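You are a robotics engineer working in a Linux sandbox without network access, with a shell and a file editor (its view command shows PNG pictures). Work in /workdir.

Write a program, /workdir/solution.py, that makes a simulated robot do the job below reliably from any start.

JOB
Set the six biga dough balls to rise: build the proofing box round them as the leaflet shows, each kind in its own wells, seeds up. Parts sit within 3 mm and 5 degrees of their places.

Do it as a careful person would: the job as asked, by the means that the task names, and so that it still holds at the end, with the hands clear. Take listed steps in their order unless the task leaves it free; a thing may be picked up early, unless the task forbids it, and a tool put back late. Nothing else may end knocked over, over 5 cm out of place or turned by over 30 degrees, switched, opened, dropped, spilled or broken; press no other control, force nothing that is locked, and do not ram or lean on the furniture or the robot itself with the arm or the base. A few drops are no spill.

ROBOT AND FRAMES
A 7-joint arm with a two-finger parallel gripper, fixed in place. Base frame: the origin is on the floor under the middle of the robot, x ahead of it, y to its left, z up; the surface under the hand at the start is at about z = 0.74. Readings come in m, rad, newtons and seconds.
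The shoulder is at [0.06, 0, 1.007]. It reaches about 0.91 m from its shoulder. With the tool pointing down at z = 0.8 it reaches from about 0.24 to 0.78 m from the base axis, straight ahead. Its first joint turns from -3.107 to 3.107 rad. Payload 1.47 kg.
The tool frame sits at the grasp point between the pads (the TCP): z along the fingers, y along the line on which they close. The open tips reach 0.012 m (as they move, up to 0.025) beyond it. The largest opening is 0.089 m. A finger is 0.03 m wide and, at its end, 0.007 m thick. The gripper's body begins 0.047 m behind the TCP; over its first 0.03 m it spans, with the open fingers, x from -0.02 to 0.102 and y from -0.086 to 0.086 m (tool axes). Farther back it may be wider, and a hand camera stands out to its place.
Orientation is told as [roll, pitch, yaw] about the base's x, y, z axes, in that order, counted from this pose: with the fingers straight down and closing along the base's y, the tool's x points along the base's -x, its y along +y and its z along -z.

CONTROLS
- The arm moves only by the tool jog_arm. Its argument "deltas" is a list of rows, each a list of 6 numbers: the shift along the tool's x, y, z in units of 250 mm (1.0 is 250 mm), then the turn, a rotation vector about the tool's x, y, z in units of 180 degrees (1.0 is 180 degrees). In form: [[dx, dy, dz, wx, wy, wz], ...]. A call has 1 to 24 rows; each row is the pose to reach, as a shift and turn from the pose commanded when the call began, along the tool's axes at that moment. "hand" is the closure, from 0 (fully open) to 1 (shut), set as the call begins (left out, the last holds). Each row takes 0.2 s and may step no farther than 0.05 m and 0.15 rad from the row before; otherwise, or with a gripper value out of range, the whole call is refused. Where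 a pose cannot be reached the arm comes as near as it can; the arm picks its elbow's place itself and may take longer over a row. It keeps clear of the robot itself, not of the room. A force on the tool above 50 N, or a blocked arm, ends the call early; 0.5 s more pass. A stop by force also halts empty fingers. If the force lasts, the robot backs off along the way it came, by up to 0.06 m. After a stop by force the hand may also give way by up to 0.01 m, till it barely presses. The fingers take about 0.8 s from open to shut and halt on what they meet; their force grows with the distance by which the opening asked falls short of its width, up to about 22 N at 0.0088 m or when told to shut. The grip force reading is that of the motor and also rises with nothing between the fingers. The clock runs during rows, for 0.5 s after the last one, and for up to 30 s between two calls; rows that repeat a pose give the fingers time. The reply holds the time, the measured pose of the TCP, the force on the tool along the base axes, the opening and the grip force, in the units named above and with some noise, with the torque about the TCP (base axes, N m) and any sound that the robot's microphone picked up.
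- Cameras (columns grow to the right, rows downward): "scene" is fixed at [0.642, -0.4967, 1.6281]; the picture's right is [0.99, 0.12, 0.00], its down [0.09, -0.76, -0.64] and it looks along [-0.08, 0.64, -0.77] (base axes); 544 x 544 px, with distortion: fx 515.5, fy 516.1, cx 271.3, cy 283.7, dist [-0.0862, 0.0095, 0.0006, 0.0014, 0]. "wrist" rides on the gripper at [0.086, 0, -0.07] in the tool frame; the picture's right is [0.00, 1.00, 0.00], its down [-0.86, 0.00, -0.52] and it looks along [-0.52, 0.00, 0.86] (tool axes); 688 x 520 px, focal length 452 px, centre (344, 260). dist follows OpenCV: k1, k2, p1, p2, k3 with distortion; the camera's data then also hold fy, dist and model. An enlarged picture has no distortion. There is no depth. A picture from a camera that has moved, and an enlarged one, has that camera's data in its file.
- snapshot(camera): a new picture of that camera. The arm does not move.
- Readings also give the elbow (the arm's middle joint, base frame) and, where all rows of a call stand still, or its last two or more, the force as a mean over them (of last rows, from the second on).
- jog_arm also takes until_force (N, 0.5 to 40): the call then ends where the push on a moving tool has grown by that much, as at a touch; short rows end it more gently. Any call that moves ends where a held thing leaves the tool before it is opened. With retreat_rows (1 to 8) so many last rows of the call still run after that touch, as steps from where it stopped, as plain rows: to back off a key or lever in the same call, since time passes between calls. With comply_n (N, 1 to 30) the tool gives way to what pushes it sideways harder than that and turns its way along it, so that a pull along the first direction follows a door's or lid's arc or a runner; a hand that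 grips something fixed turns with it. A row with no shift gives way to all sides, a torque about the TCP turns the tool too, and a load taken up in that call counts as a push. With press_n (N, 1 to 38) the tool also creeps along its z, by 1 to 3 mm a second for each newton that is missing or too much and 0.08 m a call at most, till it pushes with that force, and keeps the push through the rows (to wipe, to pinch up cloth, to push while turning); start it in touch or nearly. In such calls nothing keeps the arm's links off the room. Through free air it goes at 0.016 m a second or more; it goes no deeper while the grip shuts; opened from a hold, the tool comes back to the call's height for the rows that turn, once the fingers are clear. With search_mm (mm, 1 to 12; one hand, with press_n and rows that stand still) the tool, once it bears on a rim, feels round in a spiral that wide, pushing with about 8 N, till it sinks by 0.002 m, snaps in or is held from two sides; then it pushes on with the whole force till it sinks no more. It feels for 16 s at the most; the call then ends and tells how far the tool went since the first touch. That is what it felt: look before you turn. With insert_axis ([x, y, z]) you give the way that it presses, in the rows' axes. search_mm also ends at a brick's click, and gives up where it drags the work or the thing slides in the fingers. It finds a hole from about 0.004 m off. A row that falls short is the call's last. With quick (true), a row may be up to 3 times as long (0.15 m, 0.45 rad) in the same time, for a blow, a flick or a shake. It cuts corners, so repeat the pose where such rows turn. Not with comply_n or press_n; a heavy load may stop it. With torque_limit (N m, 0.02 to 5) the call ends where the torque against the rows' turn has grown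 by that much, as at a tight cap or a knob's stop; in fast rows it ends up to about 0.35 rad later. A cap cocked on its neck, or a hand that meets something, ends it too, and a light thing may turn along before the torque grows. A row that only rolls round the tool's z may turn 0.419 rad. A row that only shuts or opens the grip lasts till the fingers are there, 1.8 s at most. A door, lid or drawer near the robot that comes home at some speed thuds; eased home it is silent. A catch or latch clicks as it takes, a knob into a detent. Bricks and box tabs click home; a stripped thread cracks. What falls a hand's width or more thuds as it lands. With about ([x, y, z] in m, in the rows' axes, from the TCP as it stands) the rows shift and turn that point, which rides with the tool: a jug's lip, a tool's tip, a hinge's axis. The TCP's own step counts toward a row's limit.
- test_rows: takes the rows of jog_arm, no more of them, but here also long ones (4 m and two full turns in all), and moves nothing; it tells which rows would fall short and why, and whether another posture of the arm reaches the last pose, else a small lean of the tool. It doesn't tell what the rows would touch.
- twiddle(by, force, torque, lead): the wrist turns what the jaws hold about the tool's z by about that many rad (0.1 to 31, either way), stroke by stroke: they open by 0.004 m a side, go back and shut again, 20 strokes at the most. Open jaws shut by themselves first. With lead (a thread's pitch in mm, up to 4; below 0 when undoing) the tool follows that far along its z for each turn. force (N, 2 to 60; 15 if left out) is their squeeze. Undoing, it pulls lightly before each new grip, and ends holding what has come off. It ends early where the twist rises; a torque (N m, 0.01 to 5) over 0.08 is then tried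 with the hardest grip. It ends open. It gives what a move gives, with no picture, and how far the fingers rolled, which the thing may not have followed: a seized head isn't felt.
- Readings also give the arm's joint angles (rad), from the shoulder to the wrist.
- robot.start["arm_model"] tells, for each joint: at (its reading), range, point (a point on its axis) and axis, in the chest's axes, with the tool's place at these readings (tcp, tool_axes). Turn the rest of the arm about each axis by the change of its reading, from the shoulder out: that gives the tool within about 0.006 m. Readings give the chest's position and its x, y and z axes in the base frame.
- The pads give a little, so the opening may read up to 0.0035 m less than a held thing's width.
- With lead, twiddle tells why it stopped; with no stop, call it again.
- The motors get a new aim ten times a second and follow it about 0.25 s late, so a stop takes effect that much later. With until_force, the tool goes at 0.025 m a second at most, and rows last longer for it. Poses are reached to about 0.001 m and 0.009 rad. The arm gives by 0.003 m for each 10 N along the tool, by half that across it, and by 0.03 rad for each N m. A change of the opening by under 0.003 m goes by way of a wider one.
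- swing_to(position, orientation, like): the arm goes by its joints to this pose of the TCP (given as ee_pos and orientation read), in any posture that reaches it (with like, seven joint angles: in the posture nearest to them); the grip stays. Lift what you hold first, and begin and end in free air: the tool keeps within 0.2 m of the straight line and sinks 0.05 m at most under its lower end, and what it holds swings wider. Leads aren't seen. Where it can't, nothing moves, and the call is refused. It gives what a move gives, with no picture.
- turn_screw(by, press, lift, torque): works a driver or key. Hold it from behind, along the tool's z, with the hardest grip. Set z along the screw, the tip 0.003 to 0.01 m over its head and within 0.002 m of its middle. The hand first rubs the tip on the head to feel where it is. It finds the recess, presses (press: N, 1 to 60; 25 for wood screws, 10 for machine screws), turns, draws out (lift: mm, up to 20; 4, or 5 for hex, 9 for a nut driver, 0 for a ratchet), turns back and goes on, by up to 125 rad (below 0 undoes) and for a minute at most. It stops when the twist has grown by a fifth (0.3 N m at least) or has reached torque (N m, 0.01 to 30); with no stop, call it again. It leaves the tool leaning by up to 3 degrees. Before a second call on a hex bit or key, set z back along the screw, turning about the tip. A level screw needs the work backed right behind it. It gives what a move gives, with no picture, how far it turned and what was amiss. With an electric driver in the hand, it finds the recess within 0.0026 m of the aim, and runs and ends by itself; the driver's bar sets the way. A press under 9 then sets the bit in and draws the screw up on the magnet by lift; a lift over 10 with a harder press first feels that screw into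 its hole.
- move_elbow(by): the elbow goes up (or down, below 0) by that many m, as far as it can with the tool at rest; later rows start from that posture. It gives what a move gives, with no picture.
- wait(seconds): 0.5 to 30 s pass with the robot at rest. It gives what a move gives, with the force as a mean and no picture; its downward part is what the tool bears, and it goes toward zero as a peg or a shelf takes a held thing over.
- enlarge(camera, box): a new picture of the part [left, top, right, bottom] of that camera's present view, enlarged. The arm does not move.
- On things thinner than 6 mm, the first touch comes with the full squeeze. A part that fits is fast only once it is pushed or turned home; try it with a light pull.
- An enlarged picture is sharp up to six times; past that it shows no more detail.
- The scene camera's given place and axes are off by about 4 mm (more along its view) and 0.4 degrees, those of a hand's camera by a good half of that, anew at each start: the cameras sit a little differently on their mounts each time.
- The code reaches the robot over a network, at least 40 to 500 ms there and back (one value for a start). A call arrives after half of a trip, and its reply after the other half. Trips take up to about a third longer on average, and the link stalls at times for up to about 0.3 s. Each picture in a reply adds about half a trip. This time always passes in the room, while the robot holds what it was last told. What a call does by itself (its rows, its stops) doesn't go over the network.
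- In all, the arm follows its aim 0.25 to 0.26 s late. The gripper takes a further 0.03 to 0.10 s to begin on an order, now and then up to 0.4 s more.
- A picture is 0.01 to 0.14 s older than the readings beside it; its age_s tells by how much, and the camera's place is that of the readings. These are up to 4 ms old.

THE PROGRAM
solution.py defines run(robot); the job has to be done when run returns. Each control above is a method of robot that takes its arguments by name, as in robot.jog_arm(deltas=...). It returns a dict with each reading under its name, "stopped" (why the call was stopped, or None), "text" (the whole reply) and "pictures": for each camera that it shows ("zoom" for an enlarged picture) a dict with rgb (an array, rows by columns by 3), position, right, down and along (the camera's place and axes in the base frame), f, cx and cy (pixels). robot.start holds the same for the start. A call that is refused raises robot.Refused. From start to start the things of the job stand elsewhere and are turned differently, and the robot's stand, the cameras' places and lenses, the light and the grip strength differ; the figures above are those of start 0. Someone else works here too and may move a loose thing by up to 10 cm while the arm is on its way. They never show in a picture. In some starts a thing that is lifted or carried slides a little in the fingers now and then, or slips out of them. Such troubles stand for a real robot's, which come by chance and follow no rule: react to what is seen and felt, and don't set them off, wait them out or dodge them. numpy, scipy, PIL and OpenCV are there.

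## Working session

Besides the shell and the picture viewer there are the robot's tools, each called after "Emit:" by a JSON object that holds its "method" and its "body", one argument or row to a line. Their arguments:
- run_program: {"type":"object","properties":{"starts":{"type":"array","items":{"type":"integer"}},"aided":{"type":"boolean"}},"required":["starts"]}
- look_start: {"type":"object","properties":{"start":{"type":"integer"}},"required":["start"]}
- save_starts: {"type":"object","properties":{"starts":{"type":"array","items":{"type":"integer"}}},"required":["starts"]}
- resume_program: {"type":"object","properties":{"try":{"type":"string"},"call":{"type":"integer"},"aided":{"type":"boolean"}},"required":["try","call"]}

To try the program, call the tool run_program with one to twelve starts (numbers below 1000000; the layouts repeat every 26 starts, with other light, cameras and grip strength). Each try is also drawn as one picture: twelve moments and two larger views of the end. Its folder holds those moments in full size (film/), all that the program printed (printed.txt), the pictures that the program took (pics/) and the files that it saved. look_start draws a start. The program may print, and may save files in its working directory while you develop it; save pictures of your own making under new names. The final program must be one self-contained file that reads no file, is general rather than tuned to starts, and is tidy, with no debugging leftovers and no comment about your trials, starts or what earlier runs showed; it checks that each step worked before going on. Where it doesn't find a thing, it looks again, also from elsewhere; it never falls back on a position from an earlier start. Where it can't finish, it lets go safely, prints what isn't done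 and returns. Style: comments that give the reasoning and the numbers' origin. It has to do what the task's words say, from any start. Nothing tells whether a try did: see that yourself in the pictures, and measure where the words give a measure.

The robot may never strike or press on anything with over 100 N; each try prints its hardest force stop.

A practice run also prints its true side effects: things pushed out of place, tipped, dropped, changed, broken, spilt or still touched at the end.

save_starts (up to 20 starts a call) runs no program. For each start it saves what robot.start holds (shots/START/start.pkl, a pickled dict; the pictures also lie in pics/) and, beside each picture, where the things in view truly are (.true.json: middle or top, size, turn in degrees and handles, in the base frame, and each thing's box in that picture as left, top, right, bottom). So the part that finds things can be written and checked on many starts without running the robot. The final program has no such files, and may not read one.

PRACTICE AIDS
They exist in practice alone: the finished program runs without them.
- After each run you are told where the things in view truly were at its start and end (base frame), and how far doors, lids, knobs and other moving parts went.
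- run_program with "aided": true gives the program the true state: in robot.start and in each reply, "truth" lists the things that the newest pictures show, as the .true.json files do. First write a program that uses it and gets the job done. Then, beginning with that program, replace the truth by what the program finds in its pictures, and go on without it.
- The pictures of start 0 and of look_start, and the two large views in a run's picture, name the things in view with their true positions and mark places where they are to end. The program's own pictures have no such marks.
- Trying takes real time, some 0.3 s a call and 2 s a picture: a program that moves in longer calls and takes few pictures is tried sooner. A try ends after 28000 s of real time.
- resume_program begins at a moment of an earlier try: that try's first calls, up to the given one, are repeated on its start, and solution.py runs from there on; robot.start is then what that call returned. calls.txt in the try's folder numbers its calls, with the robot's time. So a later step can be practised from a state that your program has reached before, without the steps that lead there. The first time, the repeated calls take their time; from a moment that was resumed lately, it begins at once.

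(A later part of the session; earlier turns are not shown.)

Emit:
{"method": "run_program", "body": {
  "starts": [279,274,273,292],
  "aided": true
}}

```text
start 279: the program ran to its end; ended at 411 s after 229 calls; force stops 0; side effects: none; picture: runs/042_start279/film.png
truly, at the start (base frame, m): proofing box base middle [0.426, 0.299, 0.799], turned -45.0 degrees; terracotta warming tile middle [0.274, 0.234, 0.748], turned -31.0 degrees; roll pan middle [0.696, 0.197, 0.752], turned -39.0 degrees; wooden rail middle [0.55, 0.383, 0.75], turned 122.0 degrees; wooden rail middle [0.262, 0.358, 0.75], turned 44.0 degrees; floured dough ball middle [0.537, -0.008, 0.77], turned 93.0 degrees; floured dough ball middle [0.846, -0.009, 0.758], turned 141.0 degrees; poppy seed dough ball middle [0.665, -0.087, 0.758], turned -138.0 degrees; poppy seed dough ball middle [0.459, 0.03, 0.77], turned -162.0 degrees; flax seed dough ball middle [0.716, -0.015, 0.758], turned -96.0 degrees; flax seed dough ball middle [0.578, 0.098, 0.77], turned 92.0 degrees; short side pane middle [0.277, 0.567, 0.797], turned -17.0 degrees; short side pane middle [0.288, 0.605, 0.797], turned -17.0 degrees; long side pane middle [0.3, 0.644, 0.797], turned -17.0 degrees; long side pane middle [0.312, 0.682, 0.797], turned -17.0 degrees; proofing box lid middle [0.124, 0.459, 0.759], turned -49.0 degrees
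truly, at the end (base frame, m): proofing box base middle [0.425, 0.299, 0.799], turned -45.0 degrees; terracotta warming tile middle [0.274, 0.234, 0.748], turned -31.0 degrees; roll pan middle [0.696, 0.197, 0.752], turned -39.0 degrees; wooden rail middle [0.55, 0.383, 0.75], turned 122.0 degrees; wooden rail middle [0.262, 0.358, 0.75], turned 44.0 degrees; floured dough ball middle [0.537, -0.008, 0.77], turned 93.0 degrees; floured dough ball middle [0.846, -0.009, 0.758], turned 141.0 degrees; poppy seed dough ball middle [0.665, -0.087, 0.758], turned -138.0 degrees; poppy seed dough ball middle [0.459, 0.03, 0.77], turned -162.0 degrees; flax seed dough ball middle [0.716, -0.015, 0.758], turned -96.0 degrees; flax seed dough ball middle [0.578, 0.098, 0.77], turned 92.0 degrees; short side pane middle [0.507, 0.217, 0.809], turned 45.0 degrees; long side pane middle [0.289, 0.61, 0.797], turned -17.0 degrees; long side pane middle [0.485, 0.36, 0.809], turned -45.0 degrees; proofing box lid middle [0.124, 0.459, 0.759], turned -49.0 degrees; dial thermometer middle [0.919, 0.155, 0.753], turned -104.0 degrees
lost ['thermometer block']
[('flo', [554.0, 36.0]), ('flo', [846.0, -9.0]), ('flo', [776.0, 53.0])]

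start 274: the program ran to its end; ended at 458 s after 298 calls; force stops 0; side effects: none; picture: runs/042_start274/film.png
truly, at the start (base frame, m): proofing box base middle [0.461, -0.061, 0.799], turned -92.0 degrees; terracotta warming tile middle [0.308, -0.025, 0.748], turned 82.0 degrees; roll pan middle [0.578, -0.36, 0.752], turned -7.0 degrees; wooden rail middle [0.584, -0.152, 0.75], turned -90.0 degrees; wooden rail middle [0.651, -0.035, 0.75], turned -75.0 degrees; floured dough ball middle [0.308, -0.218, 0.758], turned 153.0 degrees; floured dough ball middle [0.348, -0.456, 0.77], turned -74.0 degrees; poppy seed dough ball middle [0.377, -0.37, 0.77], turned -81.0 degrees; poppy seed dough ball middle [0.406, -0.3, 0.77], turned -90.0 degrees; flax seed dough ball middle [0.368, -0.546, 0.758], turned -2.0 degrees; flax seed dough ball middle [0.49, -0.596, 0.758], turned -75.0 degrees; short side pane middle [0.556, 0.198, 0.797], turned -65.0 degrees; short side pane middle [0.593, 0.215, 0.797], turned -65.0 degrees; long side pane middle [0.629, 0.232, 0.797], turned -65.0 degrees; long side pane middle [0.665, 0.249, 0.797], turned -65.0 degrees; proofing box lid middle [0.36, 0.213, 0.759], turned -90.0 degrees
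truly, at the end (base frame, m): proofing box base middle [0.464, -0.06, 0.799], turned -93.0 degrees; terracotta warming tile middle [0.308, -0.025, 0.748], turned 82.0 degrees; roll pan middle [0.578, -0.36, 0.752], turned -7.0 degrees; wooden rail middle [0.584, -0.152, 0.75], turned -90.0 degrees; wooden rail middle [0.651, -0.035, 0.75], turned -75.0 degrees; floured dough ball middle [0.308, -0.218, 0.758], turned 153.0 degrees; floured dough ball middle [0.348, -0.456, 0.77], turned -74.0 degrees; poppy seed dough ball middle [0.377, -0.37, 0.77], turned -81.0 degrees; poppy seed dough ball middle [0.406, -0.3, 0.77], turned -90.0 degrees; flax seed dough ball middle [0.368, -0.546, 0.758], turned -2.0 degrees; flax seed dough ball middle [0.49, -0.596, 0.758], turned -75.0 degrees; short side pane middle [0.471, 0.055, 0.809], turned 177.0 degrees; short side pane middle [0.593, 0.215, 0.797], turned -65.0 degrees; long side pane middle [0.629, 0.232, 0.797], turned -65.0 degrees; long side pane middle [0.378, -0.056, 0.809], turned 87.0 degrees; proofing box lid middle [0.36, 0.213, 0.759], turned -90.0 degrees
lost []
[('flo', [366.0, -383.0]), ('flo', [307.0, -219.0]), ('flo', [348.0, -457.0])]

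start 273: the program ran to its end; ended at 220 s after 133 calls; force stops 0; side effects: proof pane3 is still touched; picture: runs/042_start273/film.png
truly, at the start (base frame, m): proofing box base middle [0.522, 0.076, 0.799], turned -93.0 degrees; terracotta warming tile middle [0.363, 0.081, 0.748], turned -83.0 degrees; roll pan middle [0.68, -0.21, 0.752], turned -13.0 degrees; wooden rail middle [0.648, 0.039, 0.75], turned -88.0 degrees; wooden rail middle [0.686, 0.004, 0.75], turned 92.0 degrees; floured dough ball middle [0.395, -0.105, 0.77], turned 19.0 degrees; floured dough ball middle [0.321, -0.312, 0.763], turned 132.0 degrees; poppy seed dough ball middle [0.437, -0.312, 0.77], turned -96.0 degrees; poppy seed dough ball middle [0.524, -0.118, 0.763], turned 109.0 degrees; flax seed dough ball middle [0.501, -0.423, 0.758], turned -16.0 degrees; flax seed dough ball middle [0.408, -0.43, 0.758], turned 11.0 degrees; short side pane middle [0.581, 0.319, 0.797], turned -77.0 degrees; short side pane middle [0.619, 0.328, 0.797], turned -77.0 degrees; long side pane middle [0.658, 0.337, 0.797], turned -77.0 degrees; long side pane middle [0.697, 0.346, 0.797], turned -77.0 degrees; proofing box lid middle [0.436, 0.407, 0.759], turned -88.0 degrees
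truly, at the end (base frame, m): proofing box base middle [0.522, 0.078, 0.799], turned -93.0 degrees; terracotta warming tile middle [0.363, 0.081, 0.748], turned -83.0 degrees; roll pan middle [0.68, -0.21, 0.752], turned -13.0 degrees; wooden rail middle [0.648, 0.039, 0.75], turned -88.0 degrees; wooden rail middle [0.686, 0.004, 0.75], turned 92.0 degrees; floured dough ball middle [0.395, -0.105, 0.77], turned 19.0 degrees; floured dough ball middle [0.321, -0.312, 0.763], turned 132.0 degrees; poppy seed dough ball middle [0.437, -0.312, 0.77], turned -96.0 degrees; poppy seed dough ball middle [0.524, -0.118, 0.763], turned 109.0 degrees; flax seed dough ball middle [0.501, -0.423, 0.758], turned -16.0 degrees; flax seed dough ball middle [0.408, -0.43, 0.758], turned 11.0 degrees; short side pane middle [0.579, 0.318, 0.797], turned -77.0 degrees; short side pane middle [0.618, 0.327, 0.797], turned -77.0 degrees; long side pane middle [0.657, 0.336, 0.797], turned -77.0 degrees; long side pane middle [0.436, 0.09, 0.927], turned 87.0 degrees; proofing box lid middle [0.436, 0.407, 0.759], turned -88.0 degrees
lost []
[('flo', [424.0, -223.0]), ('flo', [393.0, -106.0]), ('flo', [322.0, -313.0])]
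rip: the long side pane does not go in

During handling of the above exception, another exception occurred:

Traceback (most recent call last):
  File "solution.py", line 2515, in run
    try: job(robot)
         ~~~^^^^^^^
  File "solution.py", line 2546, in job
    try: c.set_down(host, seat); note('RESULT ok2')
         ~~~~~~~~~~^^^^^^^^^^^^
  File "solution.py", line 2139, in set_down
    raise BadGrip(f"the {kind.name} does not go in")
<run_path>.BadGrip: the long side pane does not go in

start 292: the program ran to its end; ended at 345 s after 225 calls; force stops 0; side effects: none; picture: runs/042_start292/film.png
truly, at the start (base frame, m): proofing box base middle [0.495, 0.262, 0.799], turned -53.0 degrees; terracotta warming tile middle [0.45, 0.074, 0.748], turned -51.0 degrees; roll pan middle [0.722, 0.123, 0.752], turned -41.0 degrees; wooden rail middle [0.655, 0.364, 0.75], turned -44.0 degrees; wooden rail middle [0.594, 0.371, 0.75], turned -45.0 degrees; floured dough ball middle [0.513, -0.019, 0.77], turned 56.0 degrees; floured dough ball middle [0.793, -0.094, 0.758], turned -47.0 degrees; poppy seed dough ball middle [0.63, -0.112, 0.77], turned 26.0 degrees; poppy seed dough ball middle [0.576, 0.064, 0.77], turned -128.0 degrees; flax seed dough ball middle [0.728, -0.188, 0.758], turned 0.0 degrees; flax seed dough ball middle [0.662, -0.017, 0.77], turned -45.0 degrees; short side pane middle [0.352, 0.495, 0.797], turned -29.0 degrees; short side pane middle [0.371, 0.53, 0.797], turned -29.0 degrees; long side pane middle [0.39, 0.565, 0.797], turned -29.0 degrees; long side pane middle [0.41, 0.6, 0.797], turned -29.0 degrees; proofing box lid middle [0.201, 0.394, 0.759], turned -49.0 degrees
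truly, at the end (base frame, m): proofing box base middle [0.495, 0.263, 0.799], turned -53.0 degrees; terracotta warming tile middle [0.45, 0.074, 0.748], turned -51.0 degrees; roll pan middle [0.722, 0.123, 0.752], turned -41.0 degrees; wooden rail middle [0.655, 0.364, 0.75], turned -44.0 degrees; wooden rail middle [0.594, 0.371, 0.75], turned -45.0 degrees; floured dough ball middle [0.513, -0.019, 0.77], turned 56.0 degrees; floured dough ball middle [0.793, -0.094, 0.758], turned -47.0 degrees; poppy seed dough ball middle [0.63, -0.112, 0.77], turned 26.0 degrees; poppy seed dough ball middle [0.576, 0.064, 0.77], turned -128.0 degrees; flax seed dough ball middle [0.728, -0.188, 0.758], turned 0.0 degrees; flax seed dough ball middle [0.662, -0.017, 0.77], turned -45.0 degrees; short side pane middle [0.564, 0.172, 0.809], turned 37.0 degrees; short side pane middle [0.371, 0.531, 0.797], turned -29.0 degrees; long side pane middle [0.39, 0.566, 0.797], turned -29.0 degrees; long side pane middle [0.562, 0.314, 0.809], turned -53.0 degrees; proofing box lid middle [0.201, 0.394, 0.759], turned -49.0 degrees
lost []
[('flo', [632.0, -44.0]), ('flo', [794.0, -95.0]), ('flo', [513.0, -20.0])]
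Trying again: a move ended early (stopped in row 5: the held thing left the tool; the commanded pose is now the measured one).
```

```bash
cd /workdir; for s in 279 274 273 292; do echo "## $s"; grep -E "^=====|^swung|^pane try|^RESULT|^left|TROUBLE" runs/042_start$s/log.txt | awk '/^=====/{printf "\n%s %s %s: ",$2,$4,$5;next} /^pane try/{printf " |T%s",$3;next} /^swung/{printf " %.0f",$2;next} /^left/{printf " L%.0f",$2;next} {printf " %s",$0}'; echo; done
```

```text
## 279

10 0 [0.,0.,-0.]:  |T0 -1 -3 L-2 RESULT ok
10 1 [-0.92,0.2,-1.48]:  |T0 1 -2 L-3 RESULT ok
10 2 [-1.6,-0.01,5.92]:  |T0 1 -1 L-3 RESULT ok
10 3 [0.45,-0.15,-2.32]:  |T0 -2 2 L-3 RESULT ok
10 4 [2.16,-0.76,-5.55]:  |T0 -2 2 L-3 RESULT ok
10 5 [1.94,-0.69,2.7]:  |T0 -1 0 L-2 RESULT ok
12 0 [-0.,-0.,-0.]:  |T0 -2 -4 L-1 RESULT ok
12 1 [-1.49,0.39,2.07]:  |T0 -0 -2 L-1 RESULT ok
12 2 [-0.05,-0.5,-0.43]:  |T0 -2 -0 L-1 RESULT ok
12 3 [-0.37,-0.51,3.84]:  |T0 1 -1 L-2 RESULT ok
## 274

10 0 [0.,0.,-0.]:  |T0 1 -2 L-2 RESULT ok
10 1 [2.01,0.69,-4.49]:  |T0 1 -1 L-1 RESULT ok
10 2 [-1.3,0.25,-2.79]:  |T0 -2 0 |T1 -2 -7 L-1 RESULT ok
10 3 [-0.53,0.03,5.22]:  |T0 1 -2 L-1 RESULT ok
10 4 [-1.89,-0.59,3.34]:  |T0 -1 1 |T1 1 -9 L-1 RESULT ok
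10 5 [-1.16,0.5,0.65]:  |T0 -0 -3 L-1 RESULT ok
12 0 [-0.,0.,0.]:  |T0 -1 1 L-1 RESULT ok
12 1 [-2.13,0.24,0.9]:  |T0 -2 1 |T1 -1 -7 L-1 RESULT ok
12 2 [-2.03,-0.55,0.39]:  |T0 |T-1 5 |T-1 -3 1 L-1 RESULT ok
12 3 [-0.81,0.64,-5.43]:  |T0 -1 -0 L-1 RESULT ok
## 273

10 0 [-0.,0.,0.]:  |T0 |T1 -91 |T-1 -0 9 RESULT the long side pane does not go in |T0 1 -0 L89 |T1 6 |T1 2
## 292

10 0 [-0.,-0.,0.]:  |T0 -0 1 L-2 RESULT ok
10 1 [-1.85,0.25,-4.54]:  |T0 1 -5 L-1 RESULT ok
10 2 [-1.88,-0.09,5.9]:  |T0 0 -5 L-1 RESULT ok
10 3 [-0.91,0.37,5.4]:  |T0 -5 -0 L-1 RESULT ok
10 4 [-2.13,-0.35,-4.19]:  |T0 4 -3 L-2 RESULT ok
10 5 [-1.75,-0.12,4.28]:  |T0 2 -2 L-1 RESULT ok TROUBLE a move ended early (stopped in row 5: the held thing left the tool; the commanded pose is now the measured one)
12 0 [-0.,0.,-0.]:  |T0 -2 -6 L-1 RESULT ok
12 1 [-0.45,-0.66,-3.05]:  |T0 -4 -3 L4 L4 RESULT ok
12 2 [-1.11,-0.2,1.66]:  |T0 1 -5 L0 RESULT ok
12 3 [-1.18,0.12,-0.81]:  |T0 -1 -6 L-0 RESULT ok
```

```bash
cd /workdir; sed -n '/^===== 10/,$p' runs/042_start273/log.txt | cut -c1-210 | head -120
```

```text
===== 10 trial 0 [-0.,0.,0.]
#39 95.5 swing_to 0  [712.1,284.8,1002.2] F [0.,-0.1,0.2] [-0.05,-0.05,0.] gap 5.0/27N q3 -0.01 
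#40 99.0 swing_to 0  [440.1,189.7,1001.1] F [0.9,0.2,-1.4] [0.06,-0.01,0.03] gap 5.0/26N q3 0.08 
#41 99.9 swing_to 0  [440.2,190.1,971.] F [-0.6,0.9,-2.] [0.06,0.,-0.02] gap 5.0/26N q3 0.08 
#42 snapshot {'camera': 'wrist'}
  fit None [42.] d [-0.8,-0.95,0.4] [1.73,3.,-1.49] sup 0.99 0.99 at [436.51,126.58,872.9] 87.36
  fit BASE [42.] d [0.31,-0.52,0.] [0.,0.,-1.57] sup 0.85 0.77 at [521.73,75.86,740.37] 87.07
  fit BASE [42.] d [0.31,-0.52,0.] [0.,0.,-1.55] sup 0.85 0.77 at [521.73,75.85,740.37] 87.08
#43 101.5 jog_arm 3  [438.9,142.4,973.3] F [0.1,-0.9,-1.6] [0.03,-0.01,0.01] gap 5.0/26N q3 0.04 
#44 102.6 jog_arm 2 {'until_force': 4} [439.8,142.8,962.6] F [1.,1.,-0.8] [0.04,0.02,0.04] gap 5.0/27N q3 0.04 
#45 snapshot {'camera': 'wrist'}
  fit None [45.] d [0.07,-0.62,0.26] [1.71,2.97,-1.17] sup 1.00 1.00 at [436.45,79.5,864.05] 87.34
  fit BASE [42.,45.] d [0.13,0.11,0.] [0.,0.,-0.07] sup 0.85 0.79 at [521.63,75.99,740.37] 87.07
  fit BASE [42.,45.] d [0.13,0.11,0.] [0.,0.,-0.07] sup 0.85 0.79 at [521.63,75.99,740.37] 87.07
settle [-0.21,0.86,-0.68] [-4.95,2.06,-4.74]
#46 104.0 jog_arm 2  [439.8,144.5,960.9] F [-0.2,0.2,-1.] [0.09,0.03,0.] gap 5.0/26N q3 0.04 
settle [-0.21,-0.84,1.02] [-4.95,2.06,-4.74]
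#47 105.0 jog_arm 2  [440.1,142.4,962.3] F [0.1,0.9,-1.] [0.07,0.01,0.] gap 5.0/27N q3 0.04 
settle [-0.51,1.26,-0.38] [-4.95,2.06,-4.74]
#48 106.0 jog_arm 2  [440.5,143.4,961.9] F [0.1,0.7,-0.7] [0.06,-0.01,-0.01] gap 5.0/26N q3 0.04 
pane try 0
#49 107.2 jog_arm 3  [440.5,143.3,961.9] F [0.3,-0.7,-0.7] [0.07,-0.01,-0.01] gap 5.0/27N q3 0.04 
#50 109.8 jog_arm 8 {'until_force': 3} [440.7,143.9,953.3] F [-0.4,-0.8,0.] [0.01,0.,0.02] gap 5.0/27N q3 0.04 stopped in row 8: the force on the tool changed by as much as was aske
#51 111.0 jog_arm 3  [440.5,144.4,953.6] F [-0.4,-2.2,0.4] [-0.12,0.02,0.01] gap 5.0/27N q3 0.04 
entry True [-0.7,-1.5,1.1,-0.19,0.03,0.02] 0.1913 -3.004
#52 115.6 jog_arm 20  [440.,143.6,955.6] F [-0.4,0.6,-0.8] [0.02,0.02,0.03] gap 5.0/26N q3 0.04 
#53 117.0 jog_arm 4  [440.7,144.7,955.5] F [1.,-0.6,0.5] [0.05,0.02,0.02] gap 5.0/26N q3 0.04 
#54 119.2 jog_arm 2 {'until_force': 3} [441.,144.6,953.8] F [-0.3,-1.7,0.8] [0.,0.,0.02] gap 5.0/26N q3 0.04 stopped in row 2: the force on the tool changed by as much as was aske
#55 120.4 jog_arm 3  [441.,145.,954.] F [0.5,-2.6,0.6] [-0.16,0.02,0.01] gap 5.0/27N q3 0.04 
entry True [0.2,-1.9,1.3,-0.23,0.03,0.02] 0.2312 -2.604
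#56 125.0 jog_arm 20  [440.4,143.9,954.6] F [1.1,0.3,-1.1] [0.06,0.,-0.02] gap 5.0/27N q3 0.04 
#57 126.5 jog_arm 4  [440.3,145.4,953.7] F [-0.3,0.2,-1.3] [0.04,0.01,-0.05] gap 5.0/27N q3 0.04 
#58 127.8 jog_arm 2 {'until_force': 3} [440.6,145.4,953.3] F [-0.1,-2.,0.3] [-0.1,-0.05,-0.03] gap 5.0/27N q3 0.04 stopped in row 2: the force on the tool changed by as much as was aske
#59 129.0 jog_arm 3  [440.6,145.4,953.3] F [1.7,-1.8,1.] [-0.11,-0.05,-0.03] gap 5.0/27N q3 0.04 
entry True [1.4,-1.1,1.7,-0.18,-0.04,-0.02] 0.1777 -3.368
#60 130.0 jog_arm 2  [441.1,145.6,966.5] F [-0.5,0.3,-0.3] [0.08,0.02,-0.03] gap 5.0/26N q3 0.04 
#61 131.0 jog_arm 2  [440.3,144.4,967.4] F [-0.7,1.3,-1.3] [0.06,0.02,-0.03] gap 5.0/26N q3 0.04 
#62 132.0 jog_arm 2 {'until_force': 4} [440.5,144.7,962.5] F [0.6,-0.1,-2.] [0.08,-0.01,-0.01] gap 5.0/26N q3 0.04 
#63 snapshot {'camera': 'wrist'}
  fit None [63.] d [-0.12,-0.67,0.36] [0.57,0.17,-0.83] sup 1.00 1.00 at [437.01,81.2,863.64] 87.27
  fit BASE [42.,63.] d [0.35,0.1,0.] [0.,0.,-2.12] sup 0.82 0.73 at [521.55,76.35,740.37] 86.95
  fit BASE [42.,63.] d [0.33,0.1,0.] [0.,0.,-2.06] sup 0.82 0.74 at [521.54,76.32,740.37] 86.95
settle [-0.85,-0.33,-0.26] [-5.11,2.31,-5.52]
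#64 133.4 jog_arm 2  [440.,144.2,961.9] F [-0.1,0.3,-1.] [0.04,-0.02,0.03] gap 5.0/26N q3 0.04 
settle [0.69,0.6,0.01] [-0.37,-2.68,3.05]
#65 134.4 jog_arm 2  [441.3,145.5,962.] F [-0.1,0.3,-0.4] [0.04,-0.05,-0.01] gap 5.0/26N q3 0.05 
settle [-0.5,-0.71,-0.09] [-0.42,-3.63,3.37]
#66 135.5 jog_arm 2  [441.3,145.4,962.1] F [0.4,-0.5,-1.8] [0.05,-0.01,0.02] gap 5.0/27N q3 0.05 
pane try 1
#67 136.5 jog_arm 2  [440.9,147.3,962.8] F [0.4,0.5,-1.] [0.03,-0.01,0.] gap 5.0/26N q3 0.06 
#68 141.1 jog_arm 20  [439.,146.8,956.] F [0.4,0.,-0.9] [0.07,-0.01,-0.01] gap 5.0/27N q3 0.07 
#69 142.7 jog_arm 5  [440.8,146.8,954.2] F [-0.2,-0.2,-0.7] [0.1,0.,0.01] gap 5.0/26N q3 0.06 
#70 143.7 jog_arm 2  [440.7,149.8,953.1] F [-0.4,-0.5,-1.3] [-0.01,-0.01,-0.03] gap 5.0/27N q3 0.07 
settle [0.15,1.03,-0.09] [4.91,3.56,3.65]
#71 144.7 jog_arm 2  [440.8,150.,952.9] F [-0.3,-2.6,-0.3] [-0.19,-0.07,-0.02] gap 5.0/27N q3 0.07 
settle [-0.8,0.97,-0.07] [5.65,-1.12,-3.54]
#72 145.7 jog_arm 2  [440.2,150.7,953.4] F [1.6,-2.1,-0.8] [-0.2,-0.05,-0.04] gap 5.0/27N q3 0.07 
settle [0.46,-0.67,1.2] [-4.34,-0.6,0.46]
#73 146.7 jog_arm 2  [440.3,150.8,955.7] F [-0.5,0.1,-0.2] [0.04,-0.03,0.01] gap 5.0/26N q3 0.06 
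#74 148.9 jog_arm 8 {'until_force': 5} [439.7,149.9,947.4] F [0.7,-1.8,-1.1] [-0.03,-0.06,-0.03] gap 5.4/27N q3 0.07 
#75 snapshot {'camera': 'wrist'}
  fit None [75.] d [-0.67,-0.69,-0.23] [-1.51,-12.36,-0.17] sup 0.78 0.67 at [435.47,80.59,852.66] 86.77
  fit None [75.] d [-0.67,-0.69,-0.23] [-1.51,-12.36,-0.17] sup 0.78 0.67 at [435.47,80.59,852.66] 86.77
  fit None [75.] d [0.24,-0.67,-0.23] [-1.04,-91.05,-0.41] sup 0.92 0.83 at [435.11,74.9,853.62] 86.77
  fit None [75.] d [-0.74,-0.67,-0.16] [-1.63,-18.61,-0.14] sup 0.62 0.24 at [435.46,79.85,845.02] 86.77
  fit None [75.] d [-0.34,-0.67,-0.04] [-1.78,-33.88,-0.12] sup 0.52 0.19 at [435.42,78.7,841.76] 86.77
swung -91.04
#76 150.2 jog_arm 2  [439.6,150.8,967.2] F [-0.4,-0.4,-1.2] [0.05,0.,-0.05] gap 4.7/27N q3 0.07 
#77 151.2 jog_arm 2  [441.1,143.9,967.8] F [0.2,0.6,-1.3] [0.02,-0.02,-0.02] gap 4.7/26N q3 0.03 
#78 152.2 jog_arm 2 {'until_force': 4} [440.1,143.2,966.7] F [0.1,0.,-0.7] [0.04,-0.01,-0.02] gap 4.7/26N q3 0.03 
#79 snapshot {'camera': 'wrist'}
  fit None [79.] d [-0.1,-1.06,-0.04] [-0.73,27.47,-0.8] sup 0.79 0.47 at [436.1,82.92,862.69] 86.87
  fit None [79.] d [-0.1,-1.06,-0.04] [-0.73,27.47,-0.8] sup 0.79 0.47 at [436.1,82.92,862.69] 86.87
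  fit None [79.] d [-0.16,-1.05,0.01] [-1.03,41.56,-0.72] sup 0.94 0.69 at [436.21,84.28,857.86] 86.87
  fit None [79.] d [-0.02,-1.04,-0.12] [-0.74,20.93,-0.8] sup 0.85 0.50 at [436.11,82.61,855.12] 86.87
  fit None [79.] d [0.14,-1.,-0.29] [-0.23,2.37,-0.98] sup 0.82 0.40 at [436.,81.01,852.33] 86.88
  fit BASE [42.,79.] d [0.94,0.92,0.] [0.,0.,-7.6] sup 0.65 0.71 at [520.67,77.31,740.37] 86.52
  fit BASE [42.,79.] d [-0.27,-0.14,0.] [0.,0.,3.19] sup 0.57 0.28 at [521.67,76.04,740.37] 87.14
settle [-0.88,-1.78,5.52] [-37.45,5.94,-6.26]
#80 153.7 jog_arm 2  [441.,145.5,968.7] F [0.1,-0.5,-1.5] [0.02,0.,-0.02] gap 4.7/26N q3 0.04 
settle [-0.17,-0.3,1.31] [-1.98,-3.88,2.81]
pane try -1
#81 154.7 jog_arm 2  [440.6,143.8,976.5] F [-0.2,-0.4,-0.7] [0.05,0.02,0.] gap 4.7/26N q3 0.02 
#82 159.3 jog_arm 20  [439.5,144.,970.3] F [-0.2,0.1,-0.2] [0.07,0.,0.01] gap 4.7/27N q3 0.03 
#83 160.9 jog_arm 5  [440.4,142.6,970.] F [-0.1,1.3,-1.] [0.07,0.01,0.02] gap 4.7/27N q3 0.02 
#84 161.9 jog_arm 2  [440.1,138.8,968.7] F [0.2,0.1,-1.] [0.03,0.02,0.04] gap 4.7/26N q3 0.02 
settle [-0.35,0.48,-1.03] [-0.6,0.9,0.51]
#85 164.1 jog_arm 8 {'until_force': 5} [439.6,139.8,960.5] F [0.7,0.1,-0.9] [0.03,-0.03,0.04] gap 4.7/27N q3 0.02 
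#86 snapshot {'camera': 'wrist'}
  fit None [86.] d [0.02,-1.04,-0.22] [0.13,-0.12,-1.05] sup 0.95 0.79 at [435.03,81.97,851.35] 86.55
swung -0.1249
#87 166.1 jog_arm 2  [441.3,146.1,958.1] F [1.,2.8,-0.9] [0.19,-0.02,-0.04] gap 4.7/27N q3 0.04 
#88 167.8 jog_arm 4 {'until_force': 7} [441.6,144.7,954.1] F [-0.5,-0.1,0.9] [0.11,0.02,0.04] gap 4.7/27N q3 0.04 stopped in row 4: the force on the tool changed by as much as was aske
#89 snapshot {'camera': 'wrist'}
  fit None [89.] d [-0.14,-0.66,-0.14] [1.58,8.94,-1.08] sup 0.98 0.71 at [436.18,82.68,847.39] 86.62
swung 8.935
#90 169.0 jog_arm 2  [440.,147.2,975.] F [0.7,0.2,-1.2] [0.07,-0.05,0.01] gap 4.7/27N q3 0.04 
RESULT the long side pane does not go in
#91 170.0 jog_arm 2  [440.6,146.4,983.] F [-0.5,0.3,-0.2] [0.04,-0.03,-0.03] gap 4.7/26N q3 0.04 
#92 171.0 swing_to 0  [442.8,193.,979.7] F [-0.3,0.6,-0.1] [0.03,-0.04,0.02] gap 4.7/27N q3 0.10 
#93 snapshot {'camera': 'wrist'}
  fit None [93.] d [-0.06,-0.75,-0.33] [-0.48,5.89,-0.61] sup 0.99 0.83 at [438.63,130.2,873.72] 86.58
  fit BASE [93.] d [0.82,-0.23,-0.] [0.,0.,3.64] sup 0.83 0.73 at [520.95,78.11,740.37] 86.73
  fit BASE [93.] d [0.82,-0.23,-0.] [0.,0.,3.65] sup 0.83 0.73 at [520.95,78.11,740.37] 86.73
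#94 172.5 jog_arm 3  [438.4,145.6,980.8] F [-0.5,0.4,-1.] [0.04,0.02,-0.01] gap 4.7/27N q3 0.06 
#95 173.8 jog_arm 2 {'until_force': 4} [439.4,145.,969.2] F [0.4,-0.2,-0.8] [0.02,-0.01,-0.01] gap 4.7/27N q3 0.06 
#96 snapshot {'camera': 'wrist'}
  fit None [96.] d [-0.14,-0.82,-0.11] [0.42,-0.72,-0.87] sup 0.96 0.50 at [434.33,81.56,863.73] 86.58
  fit BASE [93.,96.] d [-0.28,0.,0.] [0.,0.,0.78] sup 0.85 0.83 at [520.93,77.83,740.37] 86.77
  fit BASE [93.,96.] d [-0.28,0.,0.] [0.,0.,0.79] sup 0.85 0.83 at [520.93,77.83,740.37] 86.77
settle [1.24,1.09,-0.36] [2.02,-4.61,3.28]
#97 175.3 jog_arm 2  [441.,147.2,969.] F [0.9,-0.2,-0.4] [0.05,0.,0.] gap 4.7/27N q3 0.06 
settle [-0.59,-1.1,-0.15] [2.13,-2.69,2.71]
#98 176.3 jog_arm 2  [440.3,146.1,968.6] F [0.5,-0.5,-0.9] [0.06,-0.01,0.03] gap 4.7/26N q3 0.06 
settle [0.34,-0.01,0.24] [2.02,-4.61,3.28]
pane try 0
#99 177.5 jog_arm 3  [440.3,146.2,968.6] F [0.4,-0.4,-0.6] [0.07,-0.02,0.01] gap 4.7/27N q3 0.06 
#100 179.7 jog_arm 8 {'until_force': 3} [439.6,146.5,961.4] F [0.,0.1,-0.9] [0.05,0.02,-0.02] gap 4.7/27N q3 0.06 
#101 180.9 jog_arm 3  [439.7,146.5,961.7] F [0.4,-1.,-1.5] [0.05,-0.01,0.04] gap 4.7/26N q3 0.06 
entry False [0.,-0.6,-0.9,-0.02,0.01,0.03] 0.02053 -2.274
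```

```bash
cd /workdir; sed -n '/^#100 /,$p' runs/042_start273/log.txt | grep -v "fit BASE" | cut -c1-170 | head -70; grep -E "^#.*until_force|^entry|pane try|trial" runs/042_start274/log.txt | sed -n '/trial 2/,/trial 3/p' | cut -c1-170 | head -24
```

```text
#100 179.7 jog_arm 8 {'until_force': 3} [439.6,146.5,961.4] F [0.,0.1,-0.9] [0.05,0.02,-0.02] gap 4.7/27N q3 0.06 
#101 180.9 jog_arm 3  [439.7,146.5,961.7] F [0.4,-1.,-1.5] [0.05,-0.01,0.04] gap 4.7/26N q3 0.06 
entry False [0.,-0.6,-0.9,-0.02,0.01,0.03] 0.02053 -2.274
#102 snapshot {'camera': 'wrist'}
  fit None [102.] d [-0.25,-1.05,-0.2] [1.79,0.98,-1.53] sup 0.96 0.67 at [434.52,83.18,856.31] 86.63
swung 0.9791
#103 182.5 jog_arm 4 {'until_force': 7} [440.6,145.6,955.3] F [-0.3,-0.3,-1.2] [0.07,-0.02,0.05] gap 4.7/26N q3 0.06 
#104 snapshot {'camera': 'wrist'}
  fit None [104.] d [0.01,-0.78,-0.07] [-0.05,-0.21,-0.7] sup 0.99 0.90 at [435.74,82.28,849.98] 86.60
swung -0.2048
#105 183.7 jog_arm 17 {'until_force': 7} [440.6,146.3,954.8] F [-0.7,-0.1,0.] [0.02,-0.07,0.03] gap 4.7/27N q3 0.06 stopped in row 2: the force on the tool changed by as 
left 89.24
#106 184.8 jog_arm 2  [440.6,146.1,973.8] F [-0.5,-0.3,-0.2] [0.04,0.01,-0.03] gap 4.7/27N q3 0.06 
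#107 185.8 jog_arm 2  [440.5,146.,973.8] F [0.1,0.,0.4] [0.09,0.,-0.01] gap 4.7/26N q3 0.06 
#108 186.8 jog_arm 2 {'until_force': 4} [439.8,145.1,967.8] F [-0.5,-0.2,-0.5] [0.05,-0.02,-0.03] gap 4.7/27N q3 0.06 
#109 snapshot {'camera': 'wrist'}
  fit None [109.] d [-0.15,-0.69,-0.03] [0.4,-0.94,-0.75] sup 0.98 0.67 at [434.95,81.35,862.74] 86.59
settle [0.58,1.23,0.64] [2.25,-3.61,2.71]
#110 188.4 jog_arm 2  [441.2,146.8,968.7] F [0.1,0.4,-0.8] [0.1,0.02,0.02] gap 4.7/27N q3 0.06 
settle [-0.82,-0.47,-0.26] [2.25,-3.61,2.71]
#111 189.4 jog_arm 2  [439.4,146.6,969.3] F [0.8,-0.2,-0.4] [0.04,0.01,-0.01] gap 4.7/27N q3 0.06 
settle [0.98,-0.27,-0.86] [2.25,-3.61,2.71]
#112 190.4 jog_arm 2  [440.7,145.9,969.2] F [-0.8,-0.2,-0.9] [0.04,-0.01,-0.03] gap 4.7/27N q3 0.06 
pane try 1
#113 191.4 jog_arm 2  [440.3,146.9,968.2] F [0.7,-1.1,-0.1] [0.02,0.01,-0.03] gap 4.7/27N q3 0.07 
#114 196.1 jog_arm 20  [438.9,147.5,963.2] F [-0.4,0.3,-0.3] [0.08,0.01,-0.03] gap 4.7/27N q3 0.07 
#115 197.7 jog_arm 5  [440.,147.9,961.1] F [-0.5,-0.4,-1.2] [0.06,0.01,0.] gap 4.7/26N q3 0.07 
#116 198.7 jog_arm 2  [439.8,152.1,960.1] F [0.,0.3,-1.] [0.04,0.01,-0.03] gap 4.7/27N q3 0.08 
settle [1.11,-0.12,0.38] [0.33,-0.64,3.89]
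#117 199.7 jog_arm 2  [441.2,152.1,960.4] F [-0.8,0.4,-1.4] [0.05,-0.03,0.02] gap 4.7/27N q3 0.08 
settle [-0.29,-0.12,0.08] [0.33,-0.64,3.89]
#118 201.9 jog_arm 8 {'until_force': 5} [441.5,152.1,956.6] F [0.3,-0.9,1.1] [0.09,-0.04,-0.01] gap 4.7/27N q3 0.08 stopped in row 8: the force on the tool changed by as 
#119 snapshot {'camera': 'wrist'}
  fit None [119.] d [0.02,-0.77,0.03] [0.5,5.97,-0.86] sup 0.98 0.70 at [436.69,84.31,854.03] 86.65
swung 5.974
#120 203.1 jog_arm 2  [441.,153.3,973.2] F [-0.7,-0.2,-0.7] [0.04,0.04,0.01] gap 4.7/27N q3 0.08 
#121 204.1 jog_arm 2  [440.9,146.9,973.8] F [-0.2,-0.2,-1.2] [0.08,0.,-0.01] gap 4.7/27N q3 0.07 
#122 205.1 jog_arm 2 {'until_force': 4} [440.8,145.3,967.4] F [0.4,0.3,-1.6] [0.04,0.,-0.01] gap 4.7/26N q3 0.06 
#123 snapshot {'camera': 'wrist'}
  fit None [123.] d [-0.26,-0.75,0.06] [0.56,-2.64,-0.86] sup 0.99 0.80 at [436.34,81.14,862.38] 86.76
settle [-0.77,1.62,1.] [3.07,-0.96,-0.54]
#124 206.6 jog_arm 2  [438.9,147.9,968.5] F [0.3,-0.4,-0.1] [0.08,-0.02,0.] gap 4.7/26N q3 0.07 
settle [1.13,-0.98,-0.1] [3.07,-0.96,-0.54]
#125 207.6 jog_arm 2  [440.5,147.8,968.] F [0.1,-0.1,-1.] [0.11,-0.02,0.03] gap 4.7/27N q3 0.07 
settle [-0.35,-1.,0.46] [2.07,-0.91,1.46]
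#126 208.6 jog_arm 2  [440.2,146.4,968.8] F [-0.3,-0.8,-0.8] [0.06,-0.01,0.01] gap 4.7/26N q3 0.07 
pane try 1
#127 209.6 jog_arm 2  [441.,148.8,967.6] F [-0.6,-0.1,-0.9] [0.07,0.05,0.02] gap 4.7/27N q3 0.08 
#128 214.2 jog_arm 20  [438.5,148.4,962.2] F [0.3,-1.2,0.4] [0.03,0.,-0.01] gap 4.7/27N q3 0.08 
#129 215.8 jog_arm 5  [439.9,148.6,960.3] F [0.3,-0.4,-1.2] [0.03,0.03,0.] gap 4.7/27N q3 0.08 
#130 216.8 jog_arm 2  [440.7,152.4,959.] F [-0.2,0.1,-0.8] [0.07,-0.02,-0.04] gap 4.7/26N q3 0.09 
settle [-0.36,0.08,1.53] [0.1,1.07,0.83]
#131 218.8 jog_arm 8 {'until_force': 5} [440.4,152.5,956.7] F [-0.2,-0.9,1.1] [0.08,0.,-0.03] gap 4.7/27N q3 0.09 stopped in row 7: the force on the tool changed by as mu
#132 snapshot {'camera': 'wrist'}
  fit None [132.] d [-0.04,-0.63,-0.04] [1.35,1.93,-0.99] sup 0.99 0.80 at [435.85,84.24,854.32] 86.67
swung 1.933
#133 220.0 jog_arm 2  [439.4,153.,975.3] F [0.2,-0.5,-0.7] [0.07,-0.01,-0.01] gap 4.7/26N q3 0.09 
===== 10 trial 2 [-1.3,0.25,-2.79]
#77 145.8 jog_arm 2 {'until_force': 4} [373.9,-92.4,963.5] F [-0.3,1.2,-0.4] [-0.01,0.04,0.] gap 4.9/26N q3 -0.24 
pane try 0
#83 153.0 jog_arm 8 {'until_force': 3} [372.6,-92.9,955.4] F [-0.6,0.3,-1.6] [-0.03,0.03,-0.01] gap 4.9/26N q3 -0.25 
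entry False [-0.6,0.8,0.6,-0.02,-0.06,-0.02] 0.01766 -3.667
#86 156.2 jog_arm 4 {'until_force': 7} [372.6,-92.3,953.3] F [-0.3,0.3,-1.1] [-0.02,-0.06,-0.02] gap 4.9/26N q3 -0.24 stopped in row 4: the force on the tool changed by a
#90 159.5 jog_arm 2 {'until_force': 4} [373.5,-92.3,963.5] F [1.,0.3,-2.4] [-0.03,0.,0.] gap 4.9/26N q3 -0.24 
pane try 1
#102 176.9 jog_arm 8 {'until_force': 5} [373.3,-88.5,952.1] F [0.9,0.9,-1.3] [-0.04,-0.09,-0.04] gap 4.9/26N q3 -0.20 
#105 179.6 jog_arm 4 {'until_force': 7} [374.1,-93.1,945.5] F [1.1,2.4,-0.1] [0.14,-0.03,-0.05] gap 4.9/25N q3 -0.24 
#107 184.1 jog_arm 17 {'until_force': 7} [374.3,-93.4,864.9] F [0.7,3.4,-0.5] [-0.05,0.,0.01] gap 4.9/26N q3 -0.26 
#108 186.6 jog_arm 9 {'until_force': 7} [374.3,-93.4,859.2] F [-0.1,0.7,1.8] [-0.09,-0.04,0.07] gap 5.1/26N q3 -0.26 stopped in row 9: the force on the tool changed by as
===== 10 trial 3 [-0.53,0.03,5.22]
===== 12 trial 2 [-2.03,-0.55,0.39]
#235 363.2 jog_arm 2 {'until_force': 4} [471.6,53.6,961.6] F [0.1,0.3,-0.4] [-0.01,0.04,0.01] gap 5.0/25N q3 -0.08 
pane try 0
#239 368.8 jog_arm 8 {'until_force': 3} [473.9,52.7,954.4] F [-1.3,0.3,-0.7] [0.03,0.02,-0.03] gap 5.0/25N q3 -0.09 stopped in row 8: the force on the tool changed by as 
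entry True [-1.7,0.1,0.5,-0.03,0.03,-0.03] -0.0288 -2.57
#243 377.2 jog_arm 2 {'until_force': 3} [475.1,52.8,955.9] F [-0.7,-0.3,-1.4] [0.,0.05,0.02] gap 5.0/26N q3 -0.08 stopped in row 2: the force on the tool changed by as mu
entry True [-1.1,0.1,0.1,-0.02,0.03,-0.05] -0.02919 -0.9695
#247 386.0 jog_arm 2 {'until_force': 3} [474.6,53.2,955.5] F [0.5,-0.5,-1.1] [-0.03,0.,0.02] gap 5.0/25N q3 -0.08 stopped in row 2: the force on the tool changed by as mu
entry True [-1.1,-0.2,-1.1,-0.05,0.03,-0.02] -0.02802 -1.37
#251 390.3 jog_arm 2 {'until_force': 4} [471.6,52.9,962.1] F [1.,-0.2,-0.9] [0.01,0.02,-0.02] gap 5.0/25N q3 -0.08 
pane try -1
```

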